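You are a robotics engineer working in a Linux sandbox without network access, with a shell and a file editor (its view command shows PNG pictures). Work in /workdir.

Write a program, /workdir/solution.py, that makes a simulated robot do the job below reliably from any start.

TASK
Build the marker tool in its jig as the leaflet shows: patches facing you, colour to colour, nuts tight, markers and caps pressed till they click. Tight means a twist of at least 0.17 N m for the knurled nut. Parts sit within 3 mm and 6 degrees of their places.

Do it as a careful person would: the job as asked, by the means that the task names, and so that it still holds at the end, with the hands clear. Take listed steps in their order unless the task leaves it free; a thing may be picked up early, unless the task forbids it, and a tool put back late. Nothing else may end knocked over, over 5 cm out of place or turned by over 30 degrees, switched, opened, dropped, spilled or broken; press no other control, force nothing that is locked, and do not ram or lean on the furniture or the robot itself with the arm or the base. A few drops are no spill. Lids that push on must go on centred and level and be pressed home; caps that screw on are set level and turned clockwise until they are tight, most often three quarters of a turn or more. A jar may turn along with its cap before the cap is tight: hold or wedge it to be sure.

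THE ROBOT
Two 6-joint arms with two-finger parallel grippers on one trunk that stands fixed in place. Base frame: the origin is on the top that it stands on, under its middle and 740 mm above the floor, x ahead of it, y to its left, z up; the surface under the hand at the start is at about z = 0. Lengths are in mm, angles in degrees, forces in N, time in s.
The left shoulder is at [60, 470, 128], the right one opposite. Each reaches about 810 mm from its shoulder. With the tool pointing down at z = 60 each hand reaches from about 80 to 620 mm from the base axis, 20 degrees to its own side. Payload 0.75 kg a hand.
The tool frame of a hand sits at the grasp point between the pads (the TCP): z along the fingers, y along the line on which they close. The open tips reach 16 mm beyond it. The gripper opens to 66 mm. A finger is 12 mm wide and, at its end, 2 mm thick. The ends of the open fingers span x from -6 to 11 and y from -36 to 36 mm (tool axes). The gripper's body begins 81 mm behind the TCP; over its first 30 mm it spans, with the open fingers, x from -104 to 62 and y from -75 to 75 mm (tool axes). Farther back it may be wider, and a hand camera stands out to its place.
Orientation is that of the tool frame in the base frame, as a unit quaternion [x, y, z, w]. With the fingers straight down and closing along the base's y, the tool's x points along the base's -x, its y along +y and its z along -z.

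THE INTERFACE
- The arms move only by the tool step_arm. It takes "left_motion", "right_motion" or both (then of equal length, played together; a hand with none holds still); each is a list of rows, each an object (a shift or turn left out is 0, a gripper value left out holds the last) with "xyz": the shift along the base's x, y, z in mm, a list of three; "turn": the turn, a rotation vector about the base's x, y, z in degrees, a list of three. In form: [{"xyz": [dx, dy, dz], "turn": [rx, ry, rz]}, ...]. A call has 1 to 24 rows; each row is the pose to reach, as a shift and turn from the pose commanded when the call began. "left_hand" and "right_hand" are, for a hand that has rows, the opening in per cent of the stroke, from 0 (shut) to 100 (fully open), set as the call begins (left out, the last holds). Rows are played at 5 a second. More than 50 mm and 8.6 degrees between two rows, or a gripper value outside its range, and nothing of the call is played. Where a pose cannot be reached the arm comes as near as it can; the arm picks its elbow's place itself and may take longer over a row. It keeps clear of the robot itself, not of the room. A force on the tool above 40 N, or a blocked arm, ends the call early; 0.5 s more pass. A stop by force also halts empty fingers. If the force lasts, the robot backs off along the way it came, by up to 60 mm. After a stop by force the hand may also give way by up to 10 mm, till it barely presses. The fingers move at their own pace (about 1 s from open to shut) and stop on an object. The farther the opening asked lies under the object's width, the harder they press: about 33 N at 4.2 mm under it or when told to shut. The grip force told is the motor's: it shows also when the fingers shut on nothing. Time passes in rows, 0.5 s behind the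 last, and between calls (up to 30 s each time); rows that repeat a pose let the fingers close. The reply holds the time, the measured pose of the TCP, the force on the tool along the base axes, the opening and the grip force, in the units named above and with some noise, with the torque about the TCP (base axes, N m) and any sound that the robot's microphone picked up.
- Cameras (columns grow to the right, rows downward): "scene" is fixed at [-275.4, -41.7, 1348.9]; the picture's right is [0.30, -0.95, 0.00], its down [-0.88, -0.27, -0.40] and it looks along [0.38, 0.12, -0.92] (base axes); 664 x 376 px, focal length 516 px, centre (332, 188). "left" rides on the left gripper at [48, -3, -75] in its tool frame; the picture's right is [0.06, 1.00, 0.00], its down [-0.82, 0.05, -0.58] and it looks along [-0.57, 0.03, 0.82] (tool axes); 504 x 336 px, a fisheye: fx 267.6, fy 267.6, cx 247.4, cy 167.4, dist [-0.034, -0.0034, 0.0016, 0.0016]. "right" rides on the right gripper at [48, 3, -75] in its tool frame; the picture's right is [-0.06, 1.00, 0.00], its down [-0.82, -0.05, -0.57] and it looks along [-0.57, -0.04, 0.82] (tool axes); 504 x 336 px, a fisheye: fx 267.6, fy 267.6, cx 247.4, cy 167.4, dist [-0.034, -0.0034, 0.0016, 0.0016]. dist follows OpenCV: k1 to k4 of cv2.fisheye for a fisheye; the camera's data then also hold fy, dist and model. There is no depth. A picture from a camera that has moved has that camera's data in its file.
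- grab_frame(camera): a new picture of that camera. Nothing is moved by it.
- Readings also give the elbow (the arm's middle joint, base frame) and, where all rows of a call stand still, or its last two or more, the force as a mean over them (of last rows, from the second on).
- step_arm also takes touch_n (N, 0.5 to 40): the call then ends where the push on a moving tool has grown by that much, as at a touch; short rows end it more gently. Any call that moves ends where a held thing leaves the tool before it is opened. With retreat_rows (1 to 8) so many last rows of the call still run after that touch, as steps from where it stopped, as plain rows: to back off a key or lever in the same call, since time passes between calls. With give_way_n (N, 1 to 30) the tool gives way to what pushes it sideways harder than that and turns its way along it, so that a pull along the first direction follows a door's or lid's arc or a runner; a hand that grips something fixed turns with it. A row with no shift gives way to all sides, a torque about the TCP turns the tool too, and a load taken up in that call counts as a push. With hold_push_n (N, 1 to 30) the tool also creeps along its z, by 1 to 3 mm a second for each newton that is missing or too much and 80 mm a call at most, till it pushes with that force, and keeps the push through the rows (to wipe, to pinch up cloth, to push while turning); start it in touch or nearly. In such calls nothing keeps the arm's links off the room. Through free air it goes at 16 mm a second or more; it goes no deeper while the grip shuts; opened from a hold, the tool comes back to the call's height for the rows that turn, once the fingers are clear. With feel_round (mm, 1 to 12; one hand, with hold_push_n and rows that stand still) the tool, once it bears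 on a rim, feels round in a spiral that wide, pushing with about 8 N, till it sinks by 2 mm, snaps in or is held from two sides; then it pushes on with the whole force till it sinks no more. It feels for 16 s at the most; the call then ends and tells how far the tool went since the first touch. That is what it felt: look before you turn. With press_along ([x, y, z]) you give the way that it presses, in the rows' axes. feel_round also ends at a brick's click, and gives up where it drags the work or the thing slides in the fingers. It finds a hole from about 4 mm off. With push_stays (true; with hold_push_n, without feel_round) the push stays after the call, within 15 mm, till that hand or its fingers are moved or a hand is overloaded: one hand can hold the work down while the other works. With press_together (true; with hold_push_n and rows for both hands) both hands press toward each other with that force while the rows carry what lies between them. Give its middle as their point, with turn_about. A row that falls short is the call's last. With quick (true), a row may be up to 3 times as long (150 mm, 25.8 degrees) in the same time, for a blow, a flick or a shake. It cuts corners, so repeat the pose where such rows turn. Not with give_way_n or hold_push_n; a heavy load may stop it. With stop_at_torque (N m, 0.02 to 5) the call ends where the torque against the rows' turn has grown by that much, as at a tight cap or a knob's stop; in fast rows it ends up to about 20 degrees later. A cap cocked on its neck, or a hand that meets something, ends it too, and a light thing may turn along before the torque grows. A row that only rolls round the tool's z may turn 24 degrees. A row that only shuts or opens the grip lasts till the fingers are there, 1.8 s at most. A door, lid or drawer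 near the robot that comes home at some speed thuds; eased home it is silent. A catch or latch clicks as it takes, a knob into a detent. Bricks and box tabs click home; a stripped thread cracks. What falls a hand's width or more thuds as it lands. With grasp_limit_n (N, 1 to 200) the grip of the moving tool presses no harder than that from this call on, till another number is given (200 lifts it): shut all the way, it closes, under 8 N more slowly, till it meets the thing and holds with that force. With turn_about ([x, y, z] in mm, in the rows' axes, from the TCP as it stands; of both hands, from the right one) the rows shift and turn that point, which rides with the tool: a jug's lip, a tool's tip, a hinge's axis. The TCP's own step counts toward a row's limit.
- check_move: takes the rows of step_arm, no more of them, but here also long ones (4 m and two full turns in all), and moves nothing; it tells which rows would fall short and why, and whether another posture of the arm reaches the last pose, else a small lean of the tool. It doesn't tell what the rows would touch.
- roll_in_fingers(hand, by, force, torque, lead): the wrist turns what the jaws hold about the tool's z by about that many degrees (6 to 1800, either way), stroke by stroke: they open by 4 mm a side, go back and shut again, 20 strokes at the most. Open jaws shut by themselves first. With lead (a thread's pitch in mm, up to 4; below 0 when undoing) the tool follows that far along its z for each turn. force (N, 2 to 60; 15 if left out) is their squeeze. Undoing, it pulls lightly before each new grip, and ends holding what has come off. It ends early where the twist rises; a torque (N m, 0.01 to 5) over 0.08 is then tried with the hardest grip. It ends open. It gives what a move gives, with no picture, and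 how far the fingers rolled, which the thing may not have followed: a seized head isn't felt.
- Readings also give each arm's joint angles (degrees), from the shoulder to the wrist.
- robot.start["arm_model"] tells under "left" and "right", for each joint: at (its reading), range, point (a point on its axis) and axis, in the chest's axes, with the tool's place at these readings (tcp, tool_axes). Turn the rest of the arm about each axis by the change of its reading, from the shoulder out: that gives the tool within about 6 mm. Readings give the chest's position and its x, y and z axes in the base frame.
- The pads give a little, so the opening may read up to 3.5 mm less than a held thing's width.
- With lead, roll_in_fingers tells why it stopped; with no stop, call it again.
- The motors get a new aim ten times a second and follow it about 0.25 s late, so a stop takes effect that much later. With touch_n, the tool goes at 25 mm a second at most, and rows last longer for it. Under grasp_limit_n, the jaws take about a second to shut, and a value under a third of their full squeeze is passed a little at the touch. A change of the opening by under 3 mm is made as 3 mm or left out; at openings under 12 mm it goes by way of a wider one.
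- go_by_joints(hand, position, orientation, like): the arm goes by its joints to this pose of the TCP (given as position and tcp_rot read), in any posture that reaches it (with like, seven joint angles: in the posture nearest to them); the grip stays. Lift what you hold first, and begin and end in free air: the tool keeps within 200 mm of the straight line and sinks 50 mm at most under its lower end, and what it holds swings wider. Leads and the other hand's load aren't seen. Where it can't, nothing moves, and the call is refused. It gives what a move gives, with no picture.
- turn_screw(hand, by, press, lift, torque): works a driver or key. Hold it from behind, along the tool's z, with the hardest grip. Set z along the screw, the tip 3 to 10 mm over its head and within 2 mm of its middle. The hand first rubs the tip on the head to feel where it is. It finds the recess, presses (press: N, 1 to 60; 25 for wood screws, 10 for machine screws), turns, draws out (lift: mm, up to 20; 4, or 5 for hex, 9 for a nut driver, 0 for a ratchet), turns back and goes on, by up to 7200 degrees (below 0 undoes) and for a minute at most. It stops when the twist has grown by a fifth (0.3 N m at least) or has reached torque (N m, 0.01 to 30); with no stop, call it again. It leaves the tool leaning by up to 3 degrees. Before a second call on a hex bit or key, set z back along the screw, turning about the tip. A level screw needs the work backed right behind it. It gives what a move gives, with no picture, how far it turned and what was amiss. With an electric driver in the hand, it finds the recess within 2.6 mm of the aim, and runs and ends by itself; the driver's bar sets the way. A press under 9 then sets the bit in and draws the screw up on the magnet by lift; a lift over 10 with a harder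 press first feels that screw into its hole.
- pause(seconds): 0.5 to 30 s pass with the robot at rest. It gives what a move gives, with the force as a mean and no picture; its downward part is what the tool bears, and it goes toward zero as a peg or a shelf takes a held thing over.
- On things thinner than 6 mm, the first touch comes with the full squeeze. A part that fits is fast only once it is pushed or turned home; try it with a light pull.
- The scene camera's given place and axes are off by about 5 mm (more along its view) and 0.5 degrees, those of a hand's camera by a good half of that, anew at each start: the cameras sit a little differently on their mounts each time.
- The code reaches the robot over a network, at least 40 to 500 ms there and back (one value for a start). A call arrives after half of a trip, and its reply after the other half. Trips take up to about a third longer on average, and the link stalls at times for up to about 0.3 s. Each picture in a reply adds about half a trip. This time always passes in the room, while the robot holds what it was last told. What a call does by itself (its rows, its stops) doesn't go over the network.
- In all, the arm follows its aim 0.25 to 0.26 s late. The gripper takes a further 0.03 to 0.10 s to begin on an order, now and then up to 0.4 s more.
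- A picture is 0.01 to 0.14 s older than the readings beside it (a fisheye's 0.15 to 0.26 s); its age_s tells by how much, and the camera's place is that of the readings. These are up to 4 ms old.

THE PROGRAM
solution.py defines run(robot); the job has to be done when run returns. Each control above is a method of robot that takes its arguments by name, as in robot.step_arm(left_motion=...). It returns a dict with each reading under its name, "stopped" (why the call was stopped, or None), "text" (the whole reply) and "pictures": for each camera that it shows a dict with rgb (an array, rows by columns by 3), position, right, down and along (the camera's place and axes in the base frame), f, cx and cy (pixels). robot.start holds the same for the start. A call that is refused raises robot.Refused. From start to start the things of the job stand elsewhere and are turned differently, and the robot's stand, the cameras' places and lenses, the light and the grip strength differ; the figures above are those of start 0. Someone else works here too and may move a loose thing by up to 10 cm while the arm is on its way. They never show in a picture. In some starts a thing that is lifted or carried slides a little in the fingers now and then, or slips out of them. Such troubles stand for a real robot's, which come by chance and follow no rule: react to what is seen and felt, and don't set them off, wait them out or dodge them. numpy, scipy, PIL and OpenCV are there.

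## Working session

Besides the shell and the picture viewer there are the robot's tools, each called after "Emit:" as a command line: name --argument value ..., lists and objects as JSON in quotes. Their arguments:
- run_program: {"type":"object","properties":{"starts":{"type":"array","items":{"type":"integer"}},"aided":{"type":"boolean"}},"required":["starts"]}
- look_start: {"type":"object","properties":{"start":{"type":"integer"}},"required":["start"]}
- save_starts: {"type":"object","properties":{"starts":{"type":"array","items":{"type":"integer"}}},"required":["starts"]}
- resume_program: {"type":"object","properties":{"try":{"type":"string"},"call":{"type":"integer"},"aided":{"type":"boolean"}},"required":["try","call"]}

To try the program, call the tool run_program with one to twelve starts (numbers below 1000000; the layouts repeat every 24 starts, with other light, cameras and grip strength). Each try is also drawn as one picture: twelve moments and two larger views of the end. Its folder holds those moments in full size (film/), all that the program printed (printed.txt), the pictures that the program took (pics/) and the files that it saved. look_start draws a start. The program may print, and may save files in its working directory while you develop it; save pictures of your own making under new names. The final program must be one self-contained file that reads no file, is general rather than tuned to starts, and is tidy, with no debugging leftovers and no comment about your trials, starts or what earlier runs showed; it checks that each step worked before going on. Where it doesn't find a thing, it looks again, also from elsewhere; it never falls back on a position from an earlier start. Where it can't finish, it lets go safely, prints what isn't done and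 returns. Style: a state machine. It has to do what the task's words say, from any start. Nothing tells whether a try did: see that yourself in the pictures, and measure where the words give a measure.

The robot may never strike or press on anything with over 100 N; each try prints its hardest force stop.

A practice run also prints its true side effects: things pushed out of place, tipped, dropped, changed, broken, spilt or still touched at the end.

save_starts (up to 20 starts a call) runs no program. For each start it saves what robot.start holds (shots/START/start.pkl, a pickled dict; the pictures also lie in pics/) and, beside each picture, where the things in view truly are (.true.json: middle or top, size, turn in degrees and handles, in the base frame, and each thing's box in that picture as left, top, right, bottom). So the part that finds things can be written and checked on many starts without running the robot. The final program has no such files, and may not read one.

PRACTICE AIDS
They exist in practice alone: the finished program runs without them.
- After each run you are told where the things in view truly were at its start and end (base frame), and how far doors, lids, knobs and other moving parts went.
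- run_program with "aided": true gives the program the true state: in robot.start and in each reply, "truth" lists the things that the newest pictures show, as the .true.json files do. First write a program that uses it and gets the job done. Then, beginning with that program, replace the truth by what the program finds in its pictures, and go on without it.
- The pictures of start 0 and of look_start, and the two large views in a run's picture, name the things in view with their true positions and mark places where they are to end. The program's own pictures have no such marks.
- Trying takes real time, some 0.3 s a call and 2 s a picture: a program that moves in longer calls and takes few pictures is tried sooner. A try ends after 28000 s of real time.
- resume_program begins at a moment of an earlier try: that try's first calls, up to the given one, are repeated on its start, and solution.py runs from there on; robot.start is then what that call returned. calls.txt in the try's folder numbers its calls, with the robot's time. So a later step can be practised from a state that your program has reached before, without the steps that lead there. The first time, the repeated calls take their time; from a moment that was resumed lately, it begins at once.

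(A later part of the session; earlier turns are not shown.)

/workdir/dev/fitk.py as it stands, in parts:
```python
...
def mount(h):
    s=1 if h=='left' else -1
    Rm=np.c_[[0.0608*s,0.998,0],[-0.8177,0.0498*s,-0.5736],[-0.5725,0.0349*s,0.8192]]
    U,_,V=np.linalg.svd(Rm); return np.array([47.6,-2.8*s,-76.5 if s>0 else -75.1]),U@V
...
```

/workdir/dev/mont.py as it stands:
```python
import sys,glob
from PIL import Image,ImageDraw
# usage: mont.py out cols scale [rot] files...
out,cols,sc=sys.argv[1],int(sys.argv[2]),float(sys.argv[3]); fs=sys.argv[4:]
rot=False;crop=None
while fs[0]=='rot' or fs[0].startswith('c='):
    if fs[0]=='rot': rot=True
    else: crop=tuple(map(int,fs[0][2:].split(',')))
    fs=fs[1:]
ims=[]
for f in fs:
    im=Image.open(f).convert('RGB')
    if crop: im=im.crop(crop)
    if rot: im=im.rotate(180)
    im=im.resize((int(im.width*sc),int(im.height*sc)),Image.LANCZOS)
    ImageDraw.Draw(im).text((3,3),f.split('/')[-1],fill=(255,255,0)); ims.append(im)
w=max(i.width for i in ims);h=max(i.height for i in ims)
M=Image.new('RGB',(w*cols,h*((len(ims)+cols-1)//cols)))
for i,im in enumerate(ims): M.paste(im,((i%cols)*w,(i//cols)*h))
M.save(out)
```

```bash
mkdir -p /workdir/src; cd /workdir/src; cat > a_core.py <<'EOF'
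import itertools
import math

import cv2
import numpy as np
from scipy import ndimage
from scipy.spatial.transform import Rotation

cv2.setNumThreads(1)

# ------------------------------------------------------------------ geometry
# Lengths are in mm and angles in degrees; a pose is a 4 x 4 matrix.

EX, EY, EZ = np.eye(3)


class Trouble(Exception):
    """A step did not work out and may be tried again."""


def unit(v):
    v = np.asarray(v, float)
    return v / (np.linalg.norm(v, axis=-1, keepdims=True) + 1e-12)


def norm(v):
    return float(np.linalg.norm(v))


def wrap(angle, period=360.0):
    return (angle + period / 2) % period - period / 2


def heading(angle):
    return np.array([math.cos(math.radians(angle)), math.sin(math.radians(angle)), 0.0])


def azimuth(v):
    return math.degrees(math.atan2(v[1], v[0]))


def angle_between(a, b):
    return math.degrees(math.atan2(norm(np.cross(a, b)), float(np.dot(a, b))))


def turn(vector):
    """Rotation matrix of a rotation vector."""
    return cv2.Rodrigues(np.radians(np.asarray(vector, float)))[0]


def turn_of(R):
    """Rotation vector of a rotation matrix."""
    return Rotation.from_matrix(R).as_rotvec(degrees=True)


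def turn_onto(a, b):
    """The least rotation that takes direction a to direction b."""
    axis = np.cross(a, b)
    if norm(axis) < 1e-9:
        axis = np.cross(a, EX if abs(a[0]) < 0.9 else EY)
    return turn(unit(axis) * angle_between(a, b))


def pose(p=(0, 0, 0), R=None):
    T = np.eye(4)
    T[:3, 3] = p
    if R is not None:
        T[:3, :3] = R
    return T


def flat_pose(x, y, z=0.0, yaw=0.0):
    return pose((x, y, z), turn(EZ * yaw))


def inverse(T):
    return pose(-T[:3, :3].T @ T[:3, 3], T[:3, :3].T)


def place(T, points):
    return np.asarray(points, float) @ T[:3, :3].T + T[:3, 3]


def shifted(T, shift):
    return pose(T[:3, 3] + shift, T[:3, :3])


def twisted(T, twist, about=None):
    """T shifted by twist[:3] and turned by twist[3:] about a point."""
    about = T[:3, 3] if about is None else about
    R = turn(twist[3:])
    return pose(about + R @ (T[:3, 3] - about) + twist[:3], R @ T[:3, :3])


def twist_between(A, B):
    return np.r_[B[:3, 3] - A[:3, 3], turn_of(B[:3, :3] @ A[:3, :3].T)]


def yaw_of(T):
    return azimuth(T[:3, 0])


def tool_turn(look, lean=0.0, toward=None):
    """Fingers down with the camera looking along a heading, then leant toward a heading."""
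    toward = look if toward is None else toward
    down = np.c_[-heading(look), heading(look + 90), -EZ]
    return turn(-lean * heading(toward + 90)) @ down


# ---------------------------------------------------------------- kinematics

UPPER_ARM = np.array([60.0, 0.0, 300.0])
FOREARM, HAND = 300.0, 200.0
TOOL_AXES = np.array([[0, 0, 1.0], [0, 1, 0], [-1, 0, 0]])
JOINT_RANGE = np.array([[-175, 175], [-104, 70], [18, 178], [-175, 175], [-105, 126], [-175, 175.0]])
FRICTION_LAG = np.array([0.22, 0.95, 0.42, 0.16, 0.24, 0.2])


def about(axis, angle):
    c, s = math.cos(math.radians(angle)), math.sin(math.radians(angle))
    if axis == 0:
        return np.array([[1, 0, 0], [0, c, -s], [0, s, c]])
    if axis == 1:
        return np.array([[c, 0, s], [0, 1, 0], [-s, 0, c]])
    return np.array([[c, -s, 0], [s, c, 0], [0, 0, 1]])


class Linkage:
    """An arm's nominal kinematics, and the corrections that make them true.

    The corrections are six joint offsets, a shift and a turn of the camera on
    its mount (tool axes) and a shift of the arm's base.
    """

    def __init__(self, side):
        self.sign = -1.0 if side == "left" else 1.0
        self.shoulder = np.array([60.0, -470.0 * self.sign, 127.8])
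        along = np.array([0, 0, 1.0]) @ about(1, 35.0)
        self.mount = pose((48.0, 3.0 * self.sign, -75.0),
                          about(2, 3.5 * self.sign) @ np.c_[EY, np.cross(along, EY), along])
        self.fix = np.zeros(15)

    def chain(self, q):
        """The tool's pose, and a point on each joint's axis with its direction."""
        g = self.sign
        R1 = about(2, g * q[0])
        R2 = R1 @ about(1, q[1])
        R3 = R2 @ about(1, q[2] - 90)
        R4 = R3 @ about(0, g * q[3])
        R5 = R4 @ about(1, q[4])
        R6 = R5 @ about(0, g * q[5])
        elbow = self.shoulder + R2 @ UPPER_ARM
        wrist = elbow + R3[:, 0] * FOREARM
        points = np.array([self.shoulder, self.shoulder, elbow, wrist, wrist, wrist])
        axes = np.array([g * EZ, R1[:, 1], R1[:, 1], g * R3[:, 0], R4[:, 1], g * R5[:, 0]])
        return pose(wrist + R6[:, 0] * HAND, R6 @ TOOL_AXES), points, axes

    def nominal(self, q):
        return self.chain(q)[0]

    def jacobian(self, q, point):
        """Shift of a point and turn of the tool for a degree of each joint."""
        _, points, axes = self.chain(q)
        return np.vstack([np.radians(np.cross(axes, point - points)).T, axes.T])

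    def refine(self, q, T):
        """The joint angles next to q that give the nominal pose T."""
        for _ in range(2):
            now = self.nominal(q)
            J = self.jacobian(q, now[:3, 3])
            q = q + np.linalg.solve(J.T @ J + 1e-3 * np.eye(6), J.T @ twist_between(now, T))
        return q

    def tool(self, q):
        return shifted(self.nominal(q + self.fix[:6]), self.fix[12:])

    def true_mount(self):
        return twisted(self.mount, self.fix[6:12])

    def camera(self, q):
        return self.tool(q) @ self.true_mount()

    def camera_jacobian(self, q):
        """Twist of the camera about its own place for each correction."""
        tool = self.tool(q)
        J = np.zeros((6, 15))
        J[:, :6] = self.jacobian(q + self.fix[:6], (tool @ self.true_mount())[:3, 3] - self.fix[12:])
        J[:3, 6:9] = J[3:, 9:12] = tool[:3, :3]
        J[:3, 12:] = np.eye(3)
        return J

    def solutions(self, T, margin=3.0):
        """All joint readings within range at which the tool truly has the pose T."""
        g, upper = self.sign, norm(UPPER_ARM)
        w = T[:3, 3] - self.fix[12:] - T[:3, 2] * HAND - self.shoulder
        d, flat = norm(w), math.hypot(w[0], w[1])
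        if not 40 < d < upper + FOREARM - 0.5:
            return []
        crook = math.degrees(math.atan2(UPPER_ARM[0], UPPER_ARM[2]))
        rise = math.atan2(w[2], flat) + math.acos((upper ** 2 + d * d - FOREARM ** 2) / (2 * upper * d))
        q2 = 90 - math.degrees(rise) - crook
        q3 = 180 + crook - math.degrees(math.acos((upper ** 2 + FOREARM ** 2 - d * d) / (2 * upper * FOREARM)))
        M = (about(2, azimuth(w)) @ about(1, q2 + q3 - 90)).T @ T[:3, :3] @ TOOL_AXES.T
        q5 = math.degrees(math.acos(min(1.0, max(-1.0, M[0, 0]))))
        q4, q6 = azimuth((-M[2, 0], M[1, 0])), azimuth((M[0, 2], M[0, 1]))
        found = []
        for a, b, c in ((q4, q5, q6), (q4 + 180, -q5, q6 + 180)):
            q = np.array([g * azimuth(w), q2, q3, wrap(g * a), b, wrap(g * c)]) - self.fix[:6]
            if np.all(q > JOINT_RANGE[:, 0] + margin) and np.all(q < JOINT_RANGE[:, 1] - margin):
                found.append(q)
        return found

    def solve(self, T, near, margin=1.0):
        found = self.solutions(T, margin)
        return min(found, key=lambda q: norm(q - near)) if found else None
EOF
cat > b_arm.py <<'EOF'


# -------------------------------------------------------------------- motion

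class Arm(Linkage):
    """Moves one arm in true coordinates, making up for its joints' friction."""

    def __init__(self, cell, side):
        super().__init__(side)
        self.cell, self.side = cell, side
        self.lag = np.array([-FRICTION_LAG, FRICTION_LAG])
        self.way = np.zeros(6, int)
        self.sounds = []
        self.q = self.width = self.force = self.torque = self.read = None
        self.take(cell.robot.start)
        self.aim, self.aim_q = self.read, self.q.copy()
        self.opening = 100.0

    def take(self, reply):
        get = lambda name: reply[f"{self.side}_{name}"]
        self.read = pose(get("position"), Rotation.from_quat(get("tcp_rot")).as_matrix())
        self.q = self.refine(np.delete(np.array(get("joint angles"), float), 2), self.read)
        self.width = get("width")
        self.force = np.array(reply.get(f"{self.side}_mean force", get("force")))
        self.torque = np.array(get("ft_torque"))

    @property
    def T(self):
        return self.tool(self.q)

    def forget_aim(self):
        """After a stop the robot aims at the pose that it measures."""
        self.aim, self.aim_q = self.read, self.q.copy()

    def rows(self, poses):
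        twists = [twist_between(self.aim, T) for T in poses]
        return [{"xyz": t[:3].tolist(), "turn": t[3:].tolist()} for t in twists]

    def play(self, aims, width=None, **options):
        """Commands joint aims as they are, row by row. Returns the last reply."""
        if width is not None:
            self.opening = float(np.clip(width / 0.66, 0, 100))
            options[f"{self.side}_hand"] = self.opening
        reply = None
        for first in range(0, len(aims), 24):
            part = aims[first:first + 24]
            poses = [self.nominal(q) for q in part]
            reply = self.cell.call("step_arm", **{f"{self.side}_motion": self.rows(poses)}, **options)
            if reply["stopped"] or "out of reach" in reply["text"]:
                self.forget_aim()
                reply["stopped"] = reply["stopped"] or "out of reach"
                break
            self.aim, self.aim_q = poses[-1], part[-1]
        return reply

    def subdivide(self, aims, speed):
        """Joint aims with rows put in so that no step is longer than speed allows."""
        out, last = [], self.aim_q
        for q in aims:
            fine = [self.nominal(last + (q - last) * t) for t in np.linspace(0, 1, 5)]
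            steps = [twist_between(a, b) for a, b in zip(fine, fine[1:])]
            need = 4 * max(max(norm(s[:3]) / speed, norm(s[3:]) / 7.6) for s in steps)
            count = max(1, math.ceil(max(need, np.abs(q - last).max() / 12)))
            out += [last + (q - last) * (i + 1) / count for i in range(count)]
            last = q
        return out

    def lead(self, path):
        """The aims that bring the joints along a path in spite of their friction."""
        aims, last, lead = [], self.q, self.aim_q - self.q
        for q in path:
            moving = np.abs(q - last) > 0.04
            self.way = np.where(moving, q > last, self.way)
            lead = np.where(moving, self.lag[self.way, np.arange(6)], lead)
            last = np.where(moving, q, last)
            aims.append(last + lead)
        return aims

    def follow(self, path, speed=42.0, rest=1, free=True, width=None, **options):
        """Goes through joint readings. In free air it learns how far the joints trail."""
        before = self.q if len(path) < 2 else path[-2]
        aims = self.subdivide(self.lead(path), speed)
        start = self.q.copy()
        reply = self.play(aims + aims[-1:] * rest, width, **options)
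        if reply["stopped"]:
            if free:
                raise Trouble(f"the {self.side} arm was stopped: {reply['stopped']}")
            return reply
        if free and rest:
            moved = (np.abs(self.q - start) > 0.12) & (np.abs(path[-1] - before) > 0.04)
            joints = np.nonzero(moved)[0]
            change = (self.aim_q - self.q)[joints] - self.lag[self.way[joints], joints]
            self.lag[self.way[joints], joints] += 0.6 * change
            self.lag[1 - self.way[joints], joints] += 0.3 * change
        return reply

    def line(self, T, start=None, step=20.0):
        """Joint readings along the straight line to T, or None where there are none."""
        q = self.q if start is None else start
        first = self.tool(q)
        twist = twist_between(first, T)
        count = max(1, math.ceil(max(norm(twist[:3]) / step, norm(twist[3:]) / 6)))
        path = []
        for i in range(count):
            new = self.solve(twisted(first, twist * (i + 1) / count), q)
            if new is None or np.abs(new - q).max() > 45:
                return None
            path.append(new)
            q = new
        return path

    def move(self, T, speed=30.0, **options):
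        path = self.line(T, step=0.8 * speed)
        if path is None:
            raise Trouble(f"the {self.side} arm has no straight way")
        return self.follow(path, speed + 14, **options)

    def miss(self, T, point=(0, 0, 0)):
        """How far a point of the tool is from where it would be with the tool at T."""
        return place(T, point) - place(self.T, point)

    def settle(self, T, point=(0, 0, 0), side=0.5, height=1.0, tries=6):
        """Corrects the pose until the tool's point is within the given bounds."""
        for _ in range(tries):
            miss = self.miss(T, point)
            if norm(miss[:2]) < side and abs(miss[2]) < height and norm(twist_between(self.T, T)[3:]) < 1.0:
                return True
            self.move(T)
        return False

    def grip(self, width, rows=1, **options):
        return self.play([self.aim_q] * rows, width, **options)
EOF
cat > ../dev/harness.py <<'EOF'


# ---- development harness
import pickle as _pk, time as _tm, threading as _th, os as _os, sys as _sys, faulthandler as _fh, traceback as _tb
class _Rec:
    def __init__(s,robot):
        s._r=robot; s.start=robot.start; s.Refused=robot.Refused; s.log=[]; s.truth=robot.start.get('truth')
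    def __getattr__(s,name):
        if name.startswith('_'): raise AttributeError(name)
        def f(**k):
            r=getattr(s._r,name)(**k); s.truth=r.get('truth',s.truth)
            s.log.append((name,k,dict(r))); return r
        return f
    def save(s):
        _pk.dump(dict(start=s.start,log=s.log),open('log.pkl','wb'))
_run0=run
def run(robot):
    R=_Rec(robot); t0=_tm.time()
    def dog():
        _tm.sleep(_LIMIT); print('WATCHDOG'); _sys.stdout.flush(); _fh.dump_traceback(); R.save(); _os._exit(3)
    _th.Thread(target=dog,daemon=True).start()
    try: _run0(R)
    except Exception: print(_tb.format_exc()[-1500:])
    finally:
        R.save(); print('real %.0f s cpu %.0f s'%(_tm.time()-t0,_tm.process_time()))
EOF
cat > ../dev/e4.py <<'EOF'
_LIMIT=600
class Cell:
    def __init__(s,robot):
        s.robot=robot; s.arms={h:Arm(s,h) for h in('left','right')}
    def call(s,name,**k):
        r=getattr(s.robot,name)(**k)
        if 'left_position' in r:
            for a in s.arms.values(): a.take(r)
        return r
SURVEY={'left':[((290,480,240),10,-12,0),((400,430,230),-60,10,-30),((380,440,240),-165,10,0),((330,260,240),-170,10,-40),((230,170,240),-130,0,0),
  ((180,230,240),-65,20,-65),((300,150,250),-40,25,-50),((170,220,240),0,0,0),((330,200,250),30,10,-45),((220,310,220),60,0,0),((230,330,210),-15,30,-15),((330,320,320),-90,-22,-90)],
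 'right':[((340,-250,240),15,0,0),((380,-190,240),165,10,40),((250,-130,240),150,15,60),((330,-110,240),90,15,55),((200,-110,230),60,35,65),((190,-150,240),0,15,60),((340,-100,240),-15,20,55),((250,-230,320),70,-12,70)]}
PARK={'left':(330,470,260),'right':(330,-400,260)}
def run(robot):
    c=Cell(robot); L,R=c.arms['left'],c.arms['right']
    def go(a,p,look=0,lean=0,to=0,**k):
        q=a.solve(pose(p,tool_turn(look,lean,to)),a.q); a.follow([q],rest=2,**k)
    go(R,PARK['right'],width=0)
    for h in('left','right'):
        a=c.arms[h]; a.grip(0)
        for s in SURVEY[h]: go(a,*s); c.call('grab_frame',camera=h)
        go(a,PARK[h])
    go(L,(150,200,150),-150); go(R,(260,-220,160),120)
    for w in(0,8,16,24,36,50,66):
        for a in(L,R): a.grip(w,3); c.call('grab_frame',camera=a.side)
    rng=np.random.default_rng(0); out=[]
    go(L,(260,210,220),-90)
    for i in range(10):
        T=pose(np.array([260,210,170])+rng.normal(0,[25,25,5]),tool_turn(-90)); L.move(shifted(T,EZ*15)); L.move(T); e=[]
        for k in range(5): m=L.miss(T); e.append('%.1f/%.1f'%(norm(m[:2]),m[2])); L.move(T)
        out.append(' '.join(e))
    print(' | '.join(out[:6])); print(L.lag.round(2).tolist())
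EOF
cd ..; cat src/a_core.py src/b_arm.py dev/e4.py > dev/t.py; python3 - <<'EOF'
import sys; sys.path.insert(0,'dev')
from t import *
np.set_printoptions(suppress=True,precision=3,linewidth=150)
print(Linkage('left').mount,Linkage('right').mount[:3,0])
for h in SURVEY:
    k=Linkage(h); q=np.array([0,0,90,0,90,0.])
    for p,l,le,to in SURVEY[h]:
        q=k.solve(pose(p,tool_turn(l,le,to)),q); T,P,_=k.chain(q); print(h,q.round(),P[2].round(),abs(T-pose(p,tool_turn(l,le,to))).max().round(5))
k=Linkage('left');print(k.solve(pose((150,200,150),tool_turn(-150)),q),Linkage('right').solve(pose((260,-220,160),tool_turn(120)),q))
EOF
```

```text
[[  0.061  -0.818  -0.573  48.   ]
 [  0.998   0.05    0.035  -3.   ]
 [  0.     -0.574   0.819 -75.   ]
 [  0.      0.      0.      1.   ]] [-0.061  0.998  0.   ]
left [ -2. -17. 106.  -0. 103.   8.] [ 32. 469. 432.] 0.0
left [  4.  -9. 101.   4.  80. -56.] [ 71. 469. 434.] 0.0
left [   6.  -14.  103.   -1.   81. -159.] [ 47. 471. 433.] 0.0
left [  38.  -10.   99.    0.   81. -132.] [ 66. 466. 434.] 0.0
left [ 60.  -3.  91.   0.  92. -70.] [ 82. 431. 430.] 0.0
left [ 63. -30. 118.   1.  72.  -2.] [ 15. 559. 417.] 0.0
left [54. -8. 99. -2. 65. 14.] [ 69. 457. 433.] 0.0
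left [ 66. -16. 105.   0.  91.  66.] [ 49. 495. 433.] 0.0
left [45. -2. 89.  0. 83. 75.] [ 94. 436. 430.] 0.0
left [ 45. -25. 116.   0.  89. 105.] [  8. 522. 425.] 0.0
left [ 57. -44. 134. -21.  68.  47.] [-29. 608. 386.] 0.0
left [ 40.   0.  75. -19. 118. -57.] [107. 430. 427.] 0.0
right [38. -1. 89.  0. 92. 23.] [ 104. -435.  429.] 0.0
right [  41.    6.   81.   -0.   83. -124.] [ 128. -410.  420.] 0.0
right [ 61.  -4.  94.  -0.  75. -89.] [  78. -437.  431.] 0.0
right [ 53.   8.  79.   1.  78. -37.] [ 120. -391.  417.] 0.0
right [ 70. -16. 114.  -4.  48.  12.] [  51. -494.  433.] 0.0
right [ 69. -12. 102.  -2.  75.  70.] [  58. -475.  434.] 0.0
right [53.  7. 81.  1. 72. 67.] [ 118. -394.  418.] 0.0
right [ 54.  -0.  73.  -4. 118. -18.] [  95. -422.  428.] 0.0
[ 71.565 -11.961 118.166   0.     73.795 -78.435] [ 51.34   -5.868 109.826   0.     76.042 -68.66 ]
```

```bash
cd /workdir; sed -i 's/((230,330,210),-15,30,-15)/((310,340,220),-15,30,-15)/' dev/e4.py; cat src/a_core.py src/b_arm.py dev/e4.py dev/harness.py > solution.py
```

```text
(no output)
```

Emit:
run_program --starts '[19,21,4]' --aided true

```text
start 19: the program ran to its end; ended at 169 s after 146 calls; force stops 0; side effects: none; picture: runs/008_start19/film.png
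truly, at the start (base frame, mm): tool housing middle [368.0, 206.0, 49.0], turned -38.0 degrees; retaining plate middle [312.0, 497.0, 21.0], turned -88.0 degrees; coil spring middle [193.0, 495.0, 10.0], turned 87.0 degrees; orange plunger middle [157.0, 275.0, 25.0], turned 104.0 degrees; coil spring middle [417.0, 457.0, 15.0], turned 174.0 degrees; purple plunger middle [372.0, 315.0, 25.0], turned -138.0 degrees; coil spring middle [492.0, 497.0, 15.0], turned -133.0 degrees; teal plunger middle [182.0, 417.0, 25.0], turned 27.0 degrees; orange marker middle [418.0, -76.0, 69.0], turned 74.0 degrees; orange marker cap middle [372.0, 76.0, 8.0], turned -20.0 degrees; purple marker middle [404.0, -126.0, 69.0], turned 74.0 degrees; purple marker cap middle [107.0, 155.0, 8.0], turned -159.0 degrees; teal marker middle [433.0, -26.0, 69.0], turned 74.0 degrees; teal marker cap middle [165.0, 100.0, 8.0], turned -32.0 degrees; knurled nut middle [229.0, -99.0, 8.0], turned 116.0 degrees; knurled nut middle [247.0, -46.0, 8.0], turned -99.0 degrees
truly, at the end (base frame, mm): tool housing middle [368.0, 206.0, 49.0], turned -38.0 degrees; retaining plate middle [312.0, 497.0, 21.0], turned -88.0 degrees; coil spring middle [193.0, 495.0, 10.0], turned 87.0 degrees; orange plunger middle [157.0, 275.0, 25.0], turned 104.0 degrees; purple plunger middle [372.0, 315.0, 25.0], turned -138.0 degrees; teal plunger middle [182.0, 417.0, 25.0], turned 27.0 degrees; orange marker middle [418.0, -76.0, 69.0], turned 74.0 degrees; orange marker cap middle [372.0, 76.0, 8.0], turned -20.0 degrees; purple marker middle [404.0, -126.0, 69.0], turned 74.0 degrees; purple marker cap middle [107.0, 155.0, 8.0], turned -159.0 degrees; teal marker middle [433.0, -26.0, 69.0],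 turned 74.0 degrees; teal marker cap middle [165.0, 100.0, 8.0], turned -32.0 degrees; knurled nut middle [229.0, -99.0, 8.0], turned 116.0 degrees; knurled nut middle [247.0, -46.0, 8.0], turned -99.0 degrees; contour slice middle [325.0, -206.0, 39.0], turned -88.0 degrees; thumb nut middle [235.0, -235.0, 8.0], turned 90.0 degrees
0.4/0.4 0.6/0.9 0.9/1.0 0.5/1.0 0.5/1.0 | 1.7/-1.6 0.5/0.6 0.1/0.8 1.2/0.0 1.8/0.0 | 0.6/-1.4 0.4/0.2 0.3/-0.7 0.5/0.5 0.7/0.6 | 1.7/-1.8 1.2/-1.4 0.8/-1.3 1.6/-1.4 1.0/-1.4 | 0.8/-1.8 0.5/-0.8 0.6/-0.0 0.5/0.2 0.5/0.3 | 1.0/-1.6 0.3/0.1 0.6/1.5 1.7/1.2 1.5/1.0
[[0.35, -1.1, -0.51, -0.82, -0.36, 0.61], [0.5, 0.61, 0.2, -0.64, -0.02, 0.61]]
real 70 s cpu 2 s

start 21: the program ran to its end; ended at 23 s after 13 calls; force stops 0; side effects: none; picture: runs/008_start21/film.png
truly, at the start (base frame, mm): tool housing middle [306.0, 169.0, 49.0], turned 122.0 degrees; retaining plate middle [296.0, 405.0, 21.0], turned -90.0 degrees; coil spring middle [154.0, 188.0, 10.0], turned 86.0 degrees; orange plunger middle [356.0, 486.0, 25.0], turned 37.0 degrees; coil spring middle [63.0, 188.0, 15.0], turned -150.0 degrees; purple plunger middle [365.0, 425.0, 25.0], turned -79.0 degrees; coil spring middle [360.0, 315.0, 15.0], turned 29.0 degrees; teal plunger middle [77.0, 281.0, 25.0], turned 57.0 degrees; orange marker middle [319.0, -90.0, 69.0], turned 55.0 degrees; orange marker cap middle [362.0, 37.0, 8.0], turned -123.0 degrees; purple marker middle [289.0, -132.0, 69.0], turned 55.0 degrees; purple marker cap middle [98.0, 190.0, 8.0], turned 141.0 degrees; teal marker middle [349.0, -48.0, 69.0], turned 55.0 degrees; teal marker cap middle [264.0, -194.0, 8.0], turned 22.0 degrees; knurled nut middle [113.0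, 87.0, 8.0], turned 63.0 degrees; knurled nut middle [76.0, -57.0, 8.0], turned -175.0 degrees
truly, at the end (base frame, mm): tool housing middle [306.0, 169.0, 49.0], turned 122.0 degrees; retaining plate middle [296.0, 405.0, 21.0], turned -90.0 degrees; coil spring middle [154.0, 188.0, 10.0], turned 86.0 degrees; orange plunger middle [356.0, 486.0, 25.0], turned 37.0 degrees; coil spring middle [63.0, 188.0, 15.0], turned -150.0 degrees; purple plunger middle [365.0, 425.0, 25.0], turned -79.0 degrees; coil spring middle [360.0, 315.0, 15.0], turned 29.0 degrees; teal plunger middle [77.0, 281.0, 25.0], turned 57.0 degrees; orange marker middle [319.0, -90.0, 69.0], turned 55.0 degrees; orange marker cap middle [362.0, 37.0, 8.0], turned -123.0 degrees; purple marker middle [289.0, -132.0, 69.0], turned 55.0 degrees; purple marker cap middle [98.0, 190.0, 8.0], turned 141.0 degrees; teal marker middle [349.0, -48.0, 69.0], turned 55.0 degrees; teal marker cap middle [264.0, -194.0, 8.0], turned 22.0 degrees; knurled nut middle [113.0, 87.0, 8.0], turned 63.0 degrees; knurled nut middle [76.0, -57.0, 8.0], turned -175.0 degrees
Traceback (most recent call last):
  File "solution.py", line 401, in run
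    try: _run0(R)
         ~~~~~^^^
  File "solution.py", line 368, in run
    for s in SURVEY[h]: go(a,*s); c.call('grab_frame',camera=h)
                        ~~^^^^^^
  File "solution.py", line 364, in go
    q=a.solve(pose(p,tool_turn(look,lean,to)),a.q); a.follow([q],rest=2,**k)
                                                    ~~~~~~~~^^^^^^^^^^^^^^^^
  File "solution.py", line 302, in follow
    raise Trouble(f"the {self.side} arm was stopped: {reply['stopped']}")
<run_path>.Trouble: the left arm was stopped: stopped in row 9 (left hand): the arm was blocked (upper arm on something outside); the commanded pose is now the measured one

real 10 s cpu 1 s

start 4: the program ran to its end; ended at 24 s after 13 calls; force stops 0; side effects: none; picture: runs/008_start4/film.png
truly, at the start (base frame, mm): tool housing middle [109.0, 228.0, 49.0], turned 86.0 degrees; retaining plate middle [305.0, 416.0, 21.0], turned -101.0 degrees; coil spring middle [396.0, 266.0, 15.0], turned 88.0 degrees; orange plunger middle [178.0, 40.0, 25.0], turned 145.0 degrees; coil spring middle [258.0, 173.0, 25.0], turned -133.0 degrees; purple plunger middle [347.0, 94.0, 25.0], turned 100.0 degrees; coil spring middle [40.0, 265.0, 15.0], turned 154.0 degrees; teal plunger middle [398.0, 179.0, 25.0], turned -136.0 degrees; orange marker middle [253.0, -139.0, 69.0], turned 85.0 degrees; orange marker cap middle [369.0, -83.0, 8.0], turned 59.0 degrees; purple marker middle [249.0, -191.0, 69.0], turned 85.0 degrees; purple marker cap middle [301.0, -153.0, 8.0], turned -28.0 degrees; teal marker middle [258.0, -88.0, 69.0], turned 85.0 degrees; teal marker cap middle [506.0, -104.0, 8.0], turned -175.0 degrees; knurled nut middle [293.0, 257.0, 8.0], turned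 59.0 degrees; knurled nut middle [108.0, 17.0, 8.0], turned 75.0 degrees
truly, at the end (base frame, mm): tool housing middle [109.0, 228.0, 49.0], turned 86.0 degrees; retaining plate middle [305.0, 416.0, 21.0], turned -101.0 degrees; coil spring middle [396.0, 266.0, 15.0], turned 88.0 degrees; orange plunger middle [178.0, 40.0, 25.0], turned 145.0 degrees; coil spring middle [258.0, 173.0, 25.0], turned -133.0 degrees; purple plunger middle [347.0, 94.0, 25.0], turned 100.0 degrees; coil spring middle [40.0, 265.0, 15.0], turned 154.0 degrees; teal plunger middle [398.0, 179.0, 25.0], turned -136.0 degrees; orange marker middle [253.0, -139.0, 69.0], turned 85.0 degrees; orange marker cap middle [369.0, -83.0, 8.0], turned 59.0 degrees; purple marker middle [249.0, -191.0, 69.0], turned 85.0 degrees; purple marker cap middle [301.0, -153.0, 8.0], turned -28.0 degrees; teal marker middle [258.0, -88.0, 69.0], turned 85.0 degrees; teal marker cap middle [506.0, -104.0, 8.0], turned -175.0 degrees; knurled nut middle [293.0, 257.0, 8.0], turned 59.0 degrees; knurled nut middle [108.0, 17.0, 8.0], turned 75.0 degrees
Traceback (most recent call last):
  File "solution.py", line 401, in run
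    try: _run0(R)
         ~~~~~^^^
  File "solution.py", line 368, in run
    for s in SURVEY[h]: go(a,*s); c.call('grab_frame',camera=h)
                        ~~^^^^^^
  File "solution.py", line 364, in go
    q=a.solve(pose(p,tool_turn(look,lean,to)),a.q); a.follow([q],rest=2,**k)
                                                    ~~~~~~~~^^^^^^^^^^^^^^^^
  File "solution.py", line 302, in follow
    raise Trouble(f"the {self.side} arm was stopped: {reply['stopped']}")
<run_path>.Trouble: the left arm was stopped: stopped in row 9 (left hand): the arm was blocked (upper arm on something outside); the commanded pose is now the measured one

real 12 s cpu 1 s
```

```bash
cd /workdir; ls runs; python3 dev/mont.py v/a.png 6 0.52 rot $(ls runs/*_start21/pics/*.png | grep -v 000_ | head -34)
```

```text
002_start1
004_start0
005_start0
006_start19
007_start19
008_start19
008_start21
008_start4
```

View /workdir/v/a.png

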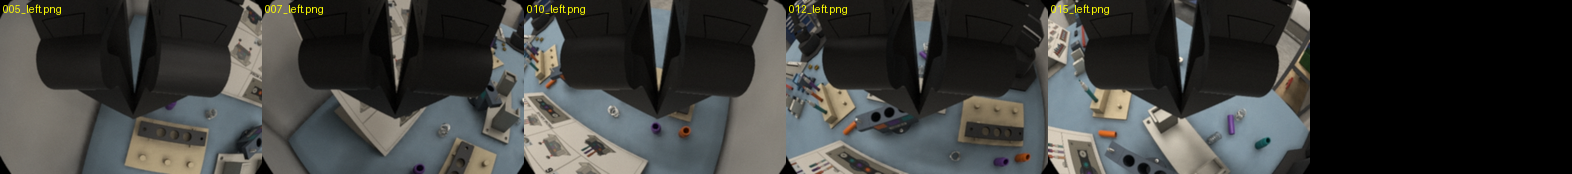

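```bash
cd /workdir; F=$(ls runs/008_start19/pics/*_left.png | tail -7); python3 dev/mont.py v/a.png 3 1 $F $(ls runs/008_start19/pics/*_right.png | tail -2); cd dev; python3 - <<'EOF'
import pickle,numpy as np,cv2
T=[]
for s in range(24):
    p=pickle.load(open(f'../shots/{s}/start.pkl','rb'))['pictures']['scene']
    X,Y=np.meshgrid(np.arange(850,-150,-4.),np.arange(800,-350,-4.),indexing='ij'); P=np.stack([X,Y,0*X],-1)-p['position']
    z=P@p['along']; m=np.stack([p['cx']+p['f']*(P@p['right'])/z,p['cy']+p['f']*(P@p['down'])/z],-1).astype(np.float32)
    A=cv2.remap(p['rgb'],m,None,cv2.INTER_LINEAR)[...,::-1].copy()
    for y in(600,650,700): A[::4,(800-y)//4]=(0,255,255)
    A[(850-500)//4,::4]=(0,0,255)
    cv2.putText(A,str(s),(2,12),0,.45,(255,255,255)); T.append(A[:,:260])
cv2.imwrite('../v/b.png',np.vstack([np.hstack(T[i:i+6]) for i in range(0,24,6)]))
EOF
```

```text
(no output)
```

View /workdir/v/a.png

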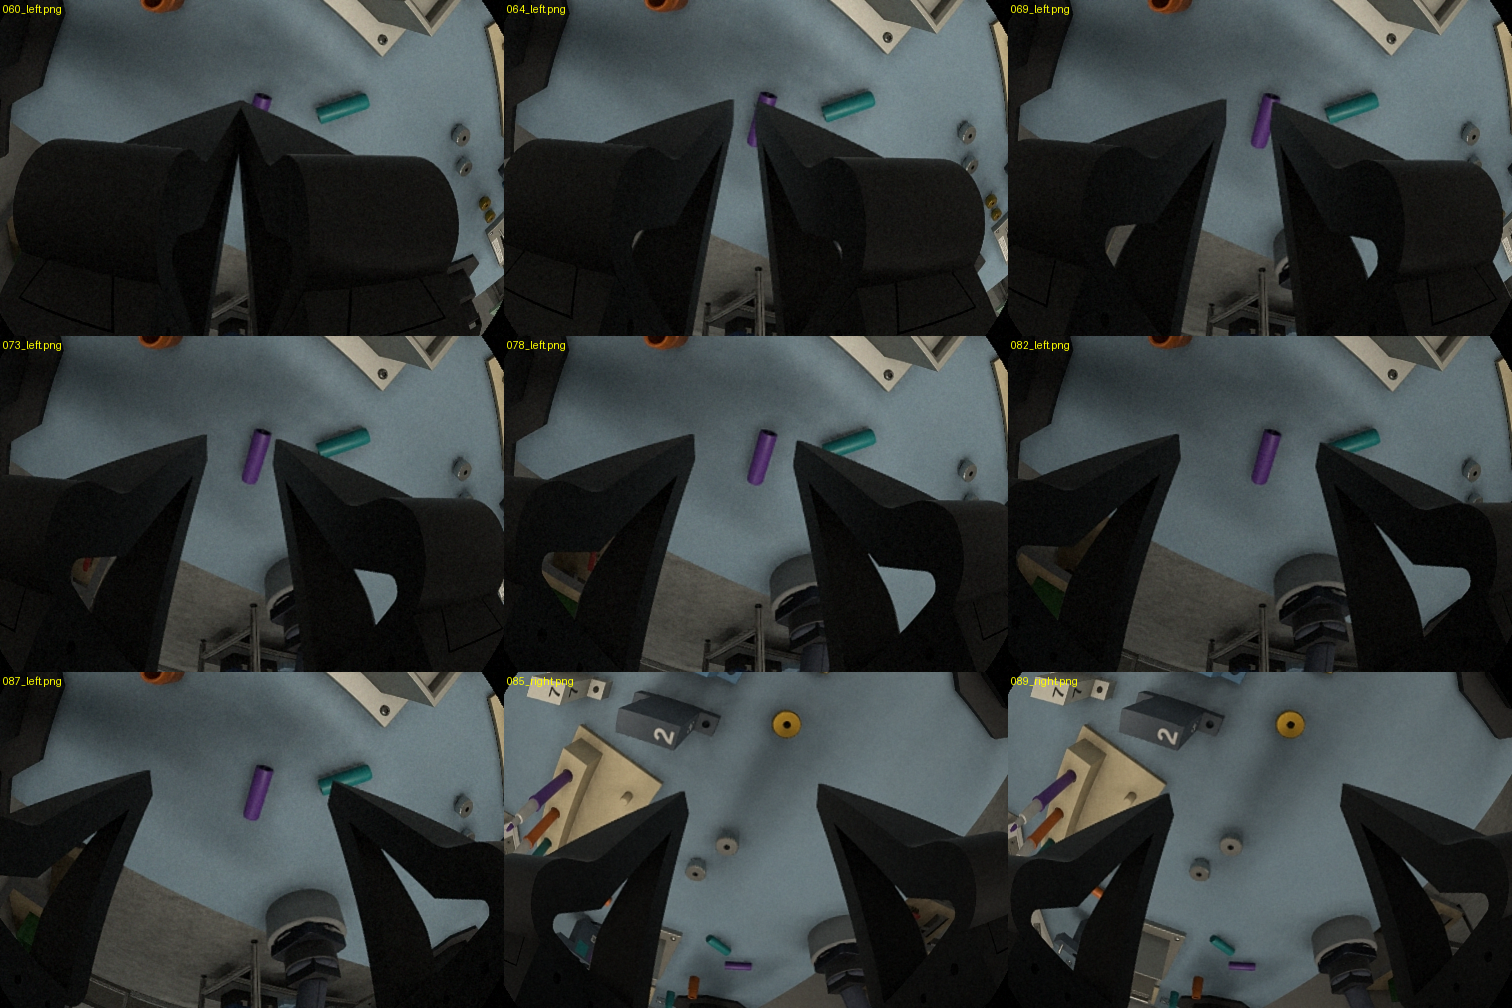

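View /workdir/v/b.png

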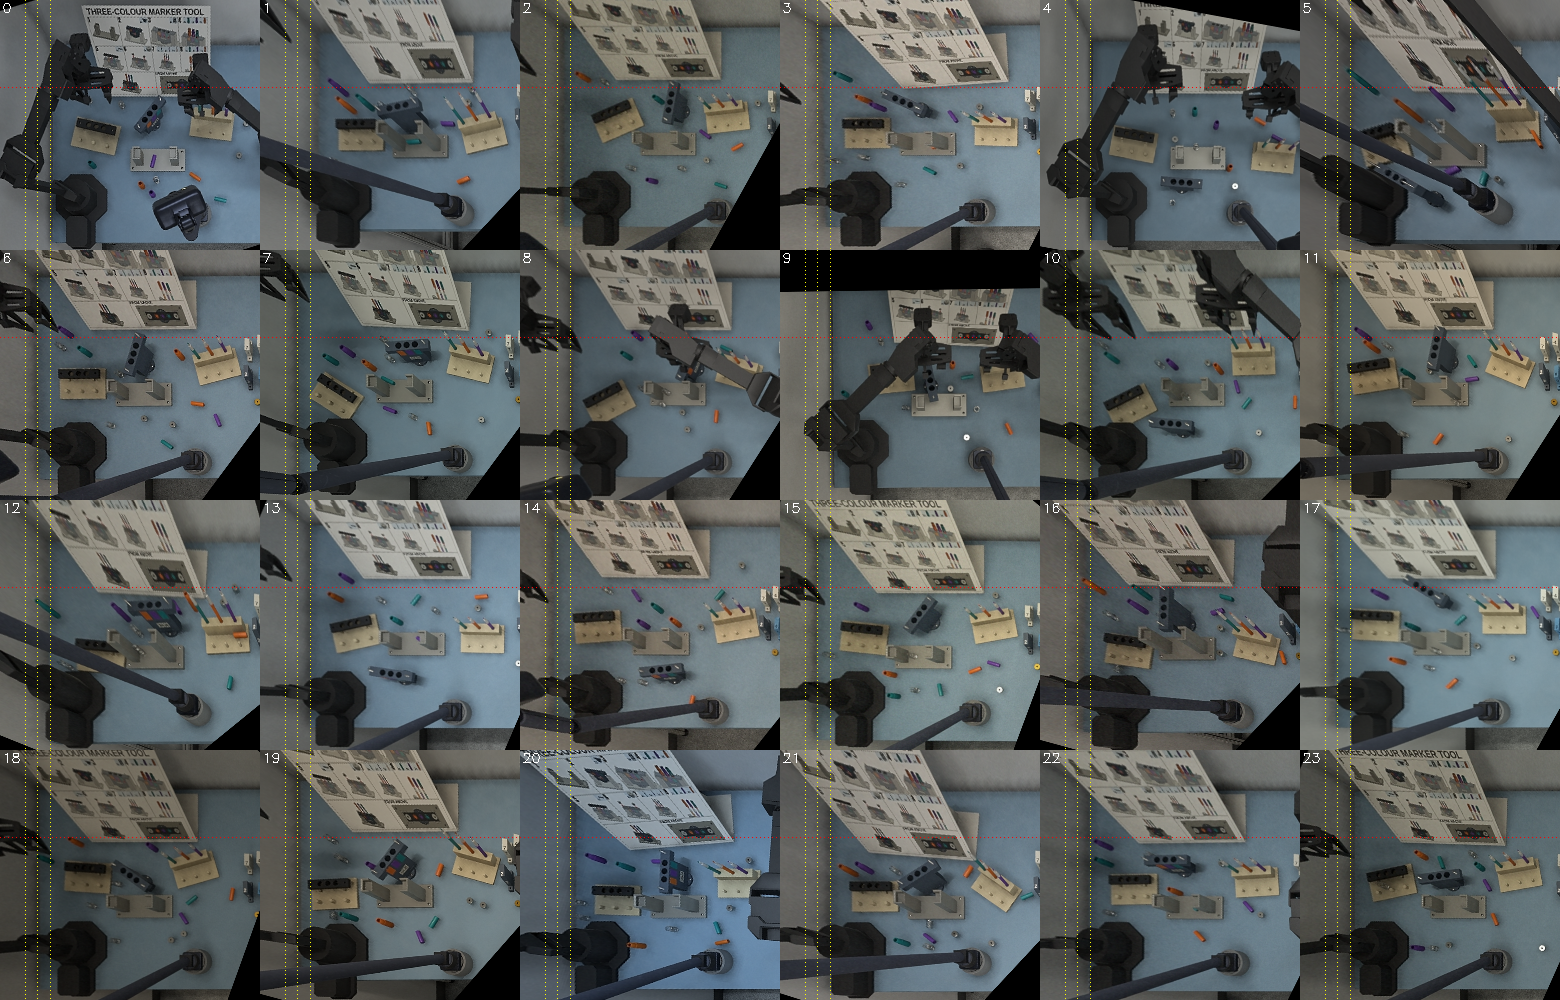

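```bash
cd /workdir
python3 - <<'EOF'
s=open('dev/e4.py').read()
s=s.replace("((180,230,240),-65,20,-65)","((200,190,240),-65,15,-65)").replace("((220,310,220),60,0,0)","((235,300,220),60,0,0)")
s=s[:s.index("def run(robot)")]+'''
def close(a,t,d,look,lean):
    R=tool_turn(look,lean); ray=R@a.mount[:3,:3]@unit([0,-0.16,1]); c=np.array(t)-ray*d
    return pose(c-R@a.mount[:3,3],R)
CL={'left':[((372,315,30),150,-20,20),((372,315,30),150,-60,35),((372,315,50),140,20,-10),((417,457,15),135,0,15),((417,457,15),135,30,0),((417,457,15),135,-30,-20),
  ((312,497,21),160,0,20),((312,497,21),160,0,-10),((312,497,21),160,-90,0),((312,497,21),150,170,0),((193,495,10),140,170,0),((193,495,10),140,-140,0),((372,76,8),135,-20,10),((372,76,8),135,-100,0),((372,76,8),150,160,-20),((270,145,75),140,-90,0),((270,285,75),140,90,-10),((368,206,85),170,10,10)],
 'right':[((247,-46,8),130,60,20),((247,-46,8),130,0,0),((247,-46,8),130,120,-10),((418,-76,90),190,10,35),((404,-126,100),160,30,45),((418,-76,100),170,-10,0),((400,-76,30),200,0,10)]}
def run(robot):
    c=Cell(robot); L,R=c.arms['left'],c.arms['right']
    def go(a,p,look=0,lean=0,to=0,**k):
        q=a.solve(pose(p,tool_turn(look,lean,to)),a.q); a.follow([q],rest=2,**k)
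    go(R,PARK['right'])
    for h in('left','right'):
        a=c.arms[h]
        for s in SURVEY[h]: go(a,*s); c.call('grab_frame',camera=h)
        go(a,PARK[h])
    if abs(robot.start['left_position'][0]-379.8)>1: return
    for h in CL:
        a=c.arms[h]
        for s in CL[h]:
            T=close(a,*s); U=T.copy(); U[2,3]=190; q=a.solve(U,a.q)
            if q is None or a.solve(T,q) is None: print('skip',s); continue
            try:
                a.follow([q],rest=0); a.move(T,rest=2); c.call('grab_frame',camera=h); a.move(U,rest=0)
            except Trouble as e: print(s,e)
        go(a,PARK[h])
    go(R,(250,-130,230),90,50,90)
    for look in(0,-45,-90,-135,-180):
        go(L,(250,70,215),look); c.call('grab_frame',camera='right')
    for w in(0,8,16,24,36,50,66):
        L.grip(w,3); c.call('grab_frame',camera='left')
'''
open('dev/e4.py','w').write(s)
EOF
cat src/a_core.py src/b_arm.py dev/e4.py > dev/t.py; python3 - <<'EOF'
import sys; sys.path.insert(0,'dev')
from t import *
np.set_printoptions(suppress=True,precision=0,linewidth=150)
for h in CL:
    k=Linkage(h); q=np.array([0,0,90,0,90,0.])
    for s in CL[h]:
        T=close(k,*s); print(s,T[:3,3],k.solve(T,q))
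EOF
cat dev/t.py dev/harness.py > solution.py
```

```text
((372, 315, 30), 150, -20, 20) [337. 327.  80.] [ 29. -12. 136.  -5.  37.  13.]
((372, 315, 30), 150, -60, 35) [347. 357.  69.] [  3. -10. 142.  50.  38. -94.]
((372, 315, 50), 140, 20, -10) [368. 313. 102.] [ 23.   7. 107.   7.  74.  41.]
((417, 457, 15), 135, 0, 15) [394. 456.  57.] [  3.  -3. 130.  -1.  38.   4.]
((417, 457, 15), 135, 30, 0) [408. 451.  61.] [  3.   6. 115.   0.  58.  33.]
((417, 457, 15), 135, -30, -20) [422. 454.  62.] [  7.  20.  98.  -8.  81. -21.]
((312, 497, 21), 160, 0, 20) [268. 496.  78.] [-10. -35. 153.   5.  42. -14.]
((312, 497, 21), 160, 0, -10) [303. 496.  93.] [ -5.  -8. 127.  -1.  71.  -5.]
((312, 497, 21), 160, -90, 0) [311. 519.  90.] [ -11.  -13.  131.    0.   61. -101.]
((312, 497, 21), 150, 170, 0) [329. 495.  81.] [ -5.  -9. 130.   0.  59. 165.]
((193, 495, 10), 140, 170, 0) [206. 493.  61.] [ -9. -33. 153.   0.  60. 161.]
((193, 495, 10), 140, -140, 0) [203. 504.  61.] [ -13.  -33.  153.    0.   60. -153.]
((372, 76, 8), 135, -20, 10) [354.  82.  52.] [55. 26. 88. -7. 58. 38.]
((372, 76, 8), 135, -100, 0) [373.  87.  54.] [ 51.  32.  76.   0.  71. -49.]
((372, 76, 8), 150, 160, -20) [368.  78.  70.] [  56.   22.   92.  -15.   50. -135.]
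((270, 145, 75), 140, -90, 0) [269. 158. 126.] [ 56.   6. 102.   0.  72. -34.]
((270, 285, 75), 140, 90, -10) [271. 281. 127.] [ 36. -15. 126.   9.  63. 123.]
((368, 206, 85), 170, 10, 10) [330. 198. 157.] [ 50.   2. 101.  -9.  72.  62.]
((247, -46, 8), 130, 60, 20) [235. -65.  44.] [ 68.  13. 112.  -5.  35.  11.]
((247, -46, 8), 130, 0, 0) [238. -46.  50.] [67. 26. 88.  0. 66. 67.]
((247, -46, 8), 130, 120, -10) [247. -47.  51.] [ 69.  30.  81.  -8.  75. -48.]
((418, -76, 90), 190, 10, 35) [335. -88. 149.] [ 66.  10.  99. -35.  55.  73.]
((404, -126, 100), 160, 30, 45) [ 348. -157.  133.] [ 56.  -4. 126. -49.  24.  65.]
((418, -76, 100), 170, -10, 0) [393. -70. 178.] [50. 35. 47.  0. 98. 60.]
((400, -76, 30), 200, 0, 10) [343. -74. 126.] [58. 23. 78. -9. 74. 60.]
```

```bash
cd /workdir; sed -i 's/((372,315,30),150,-60,35),//; s/((404,-126,100),160,30,45)/((404,-126,110),170,30,35)/; s/((400,-76,30),200,0,10)/((380,-76,30),215,0,0)/' dev/t.py; cat dev/t.py dev/harness.py > solution.py
```

```text
(no output)
```

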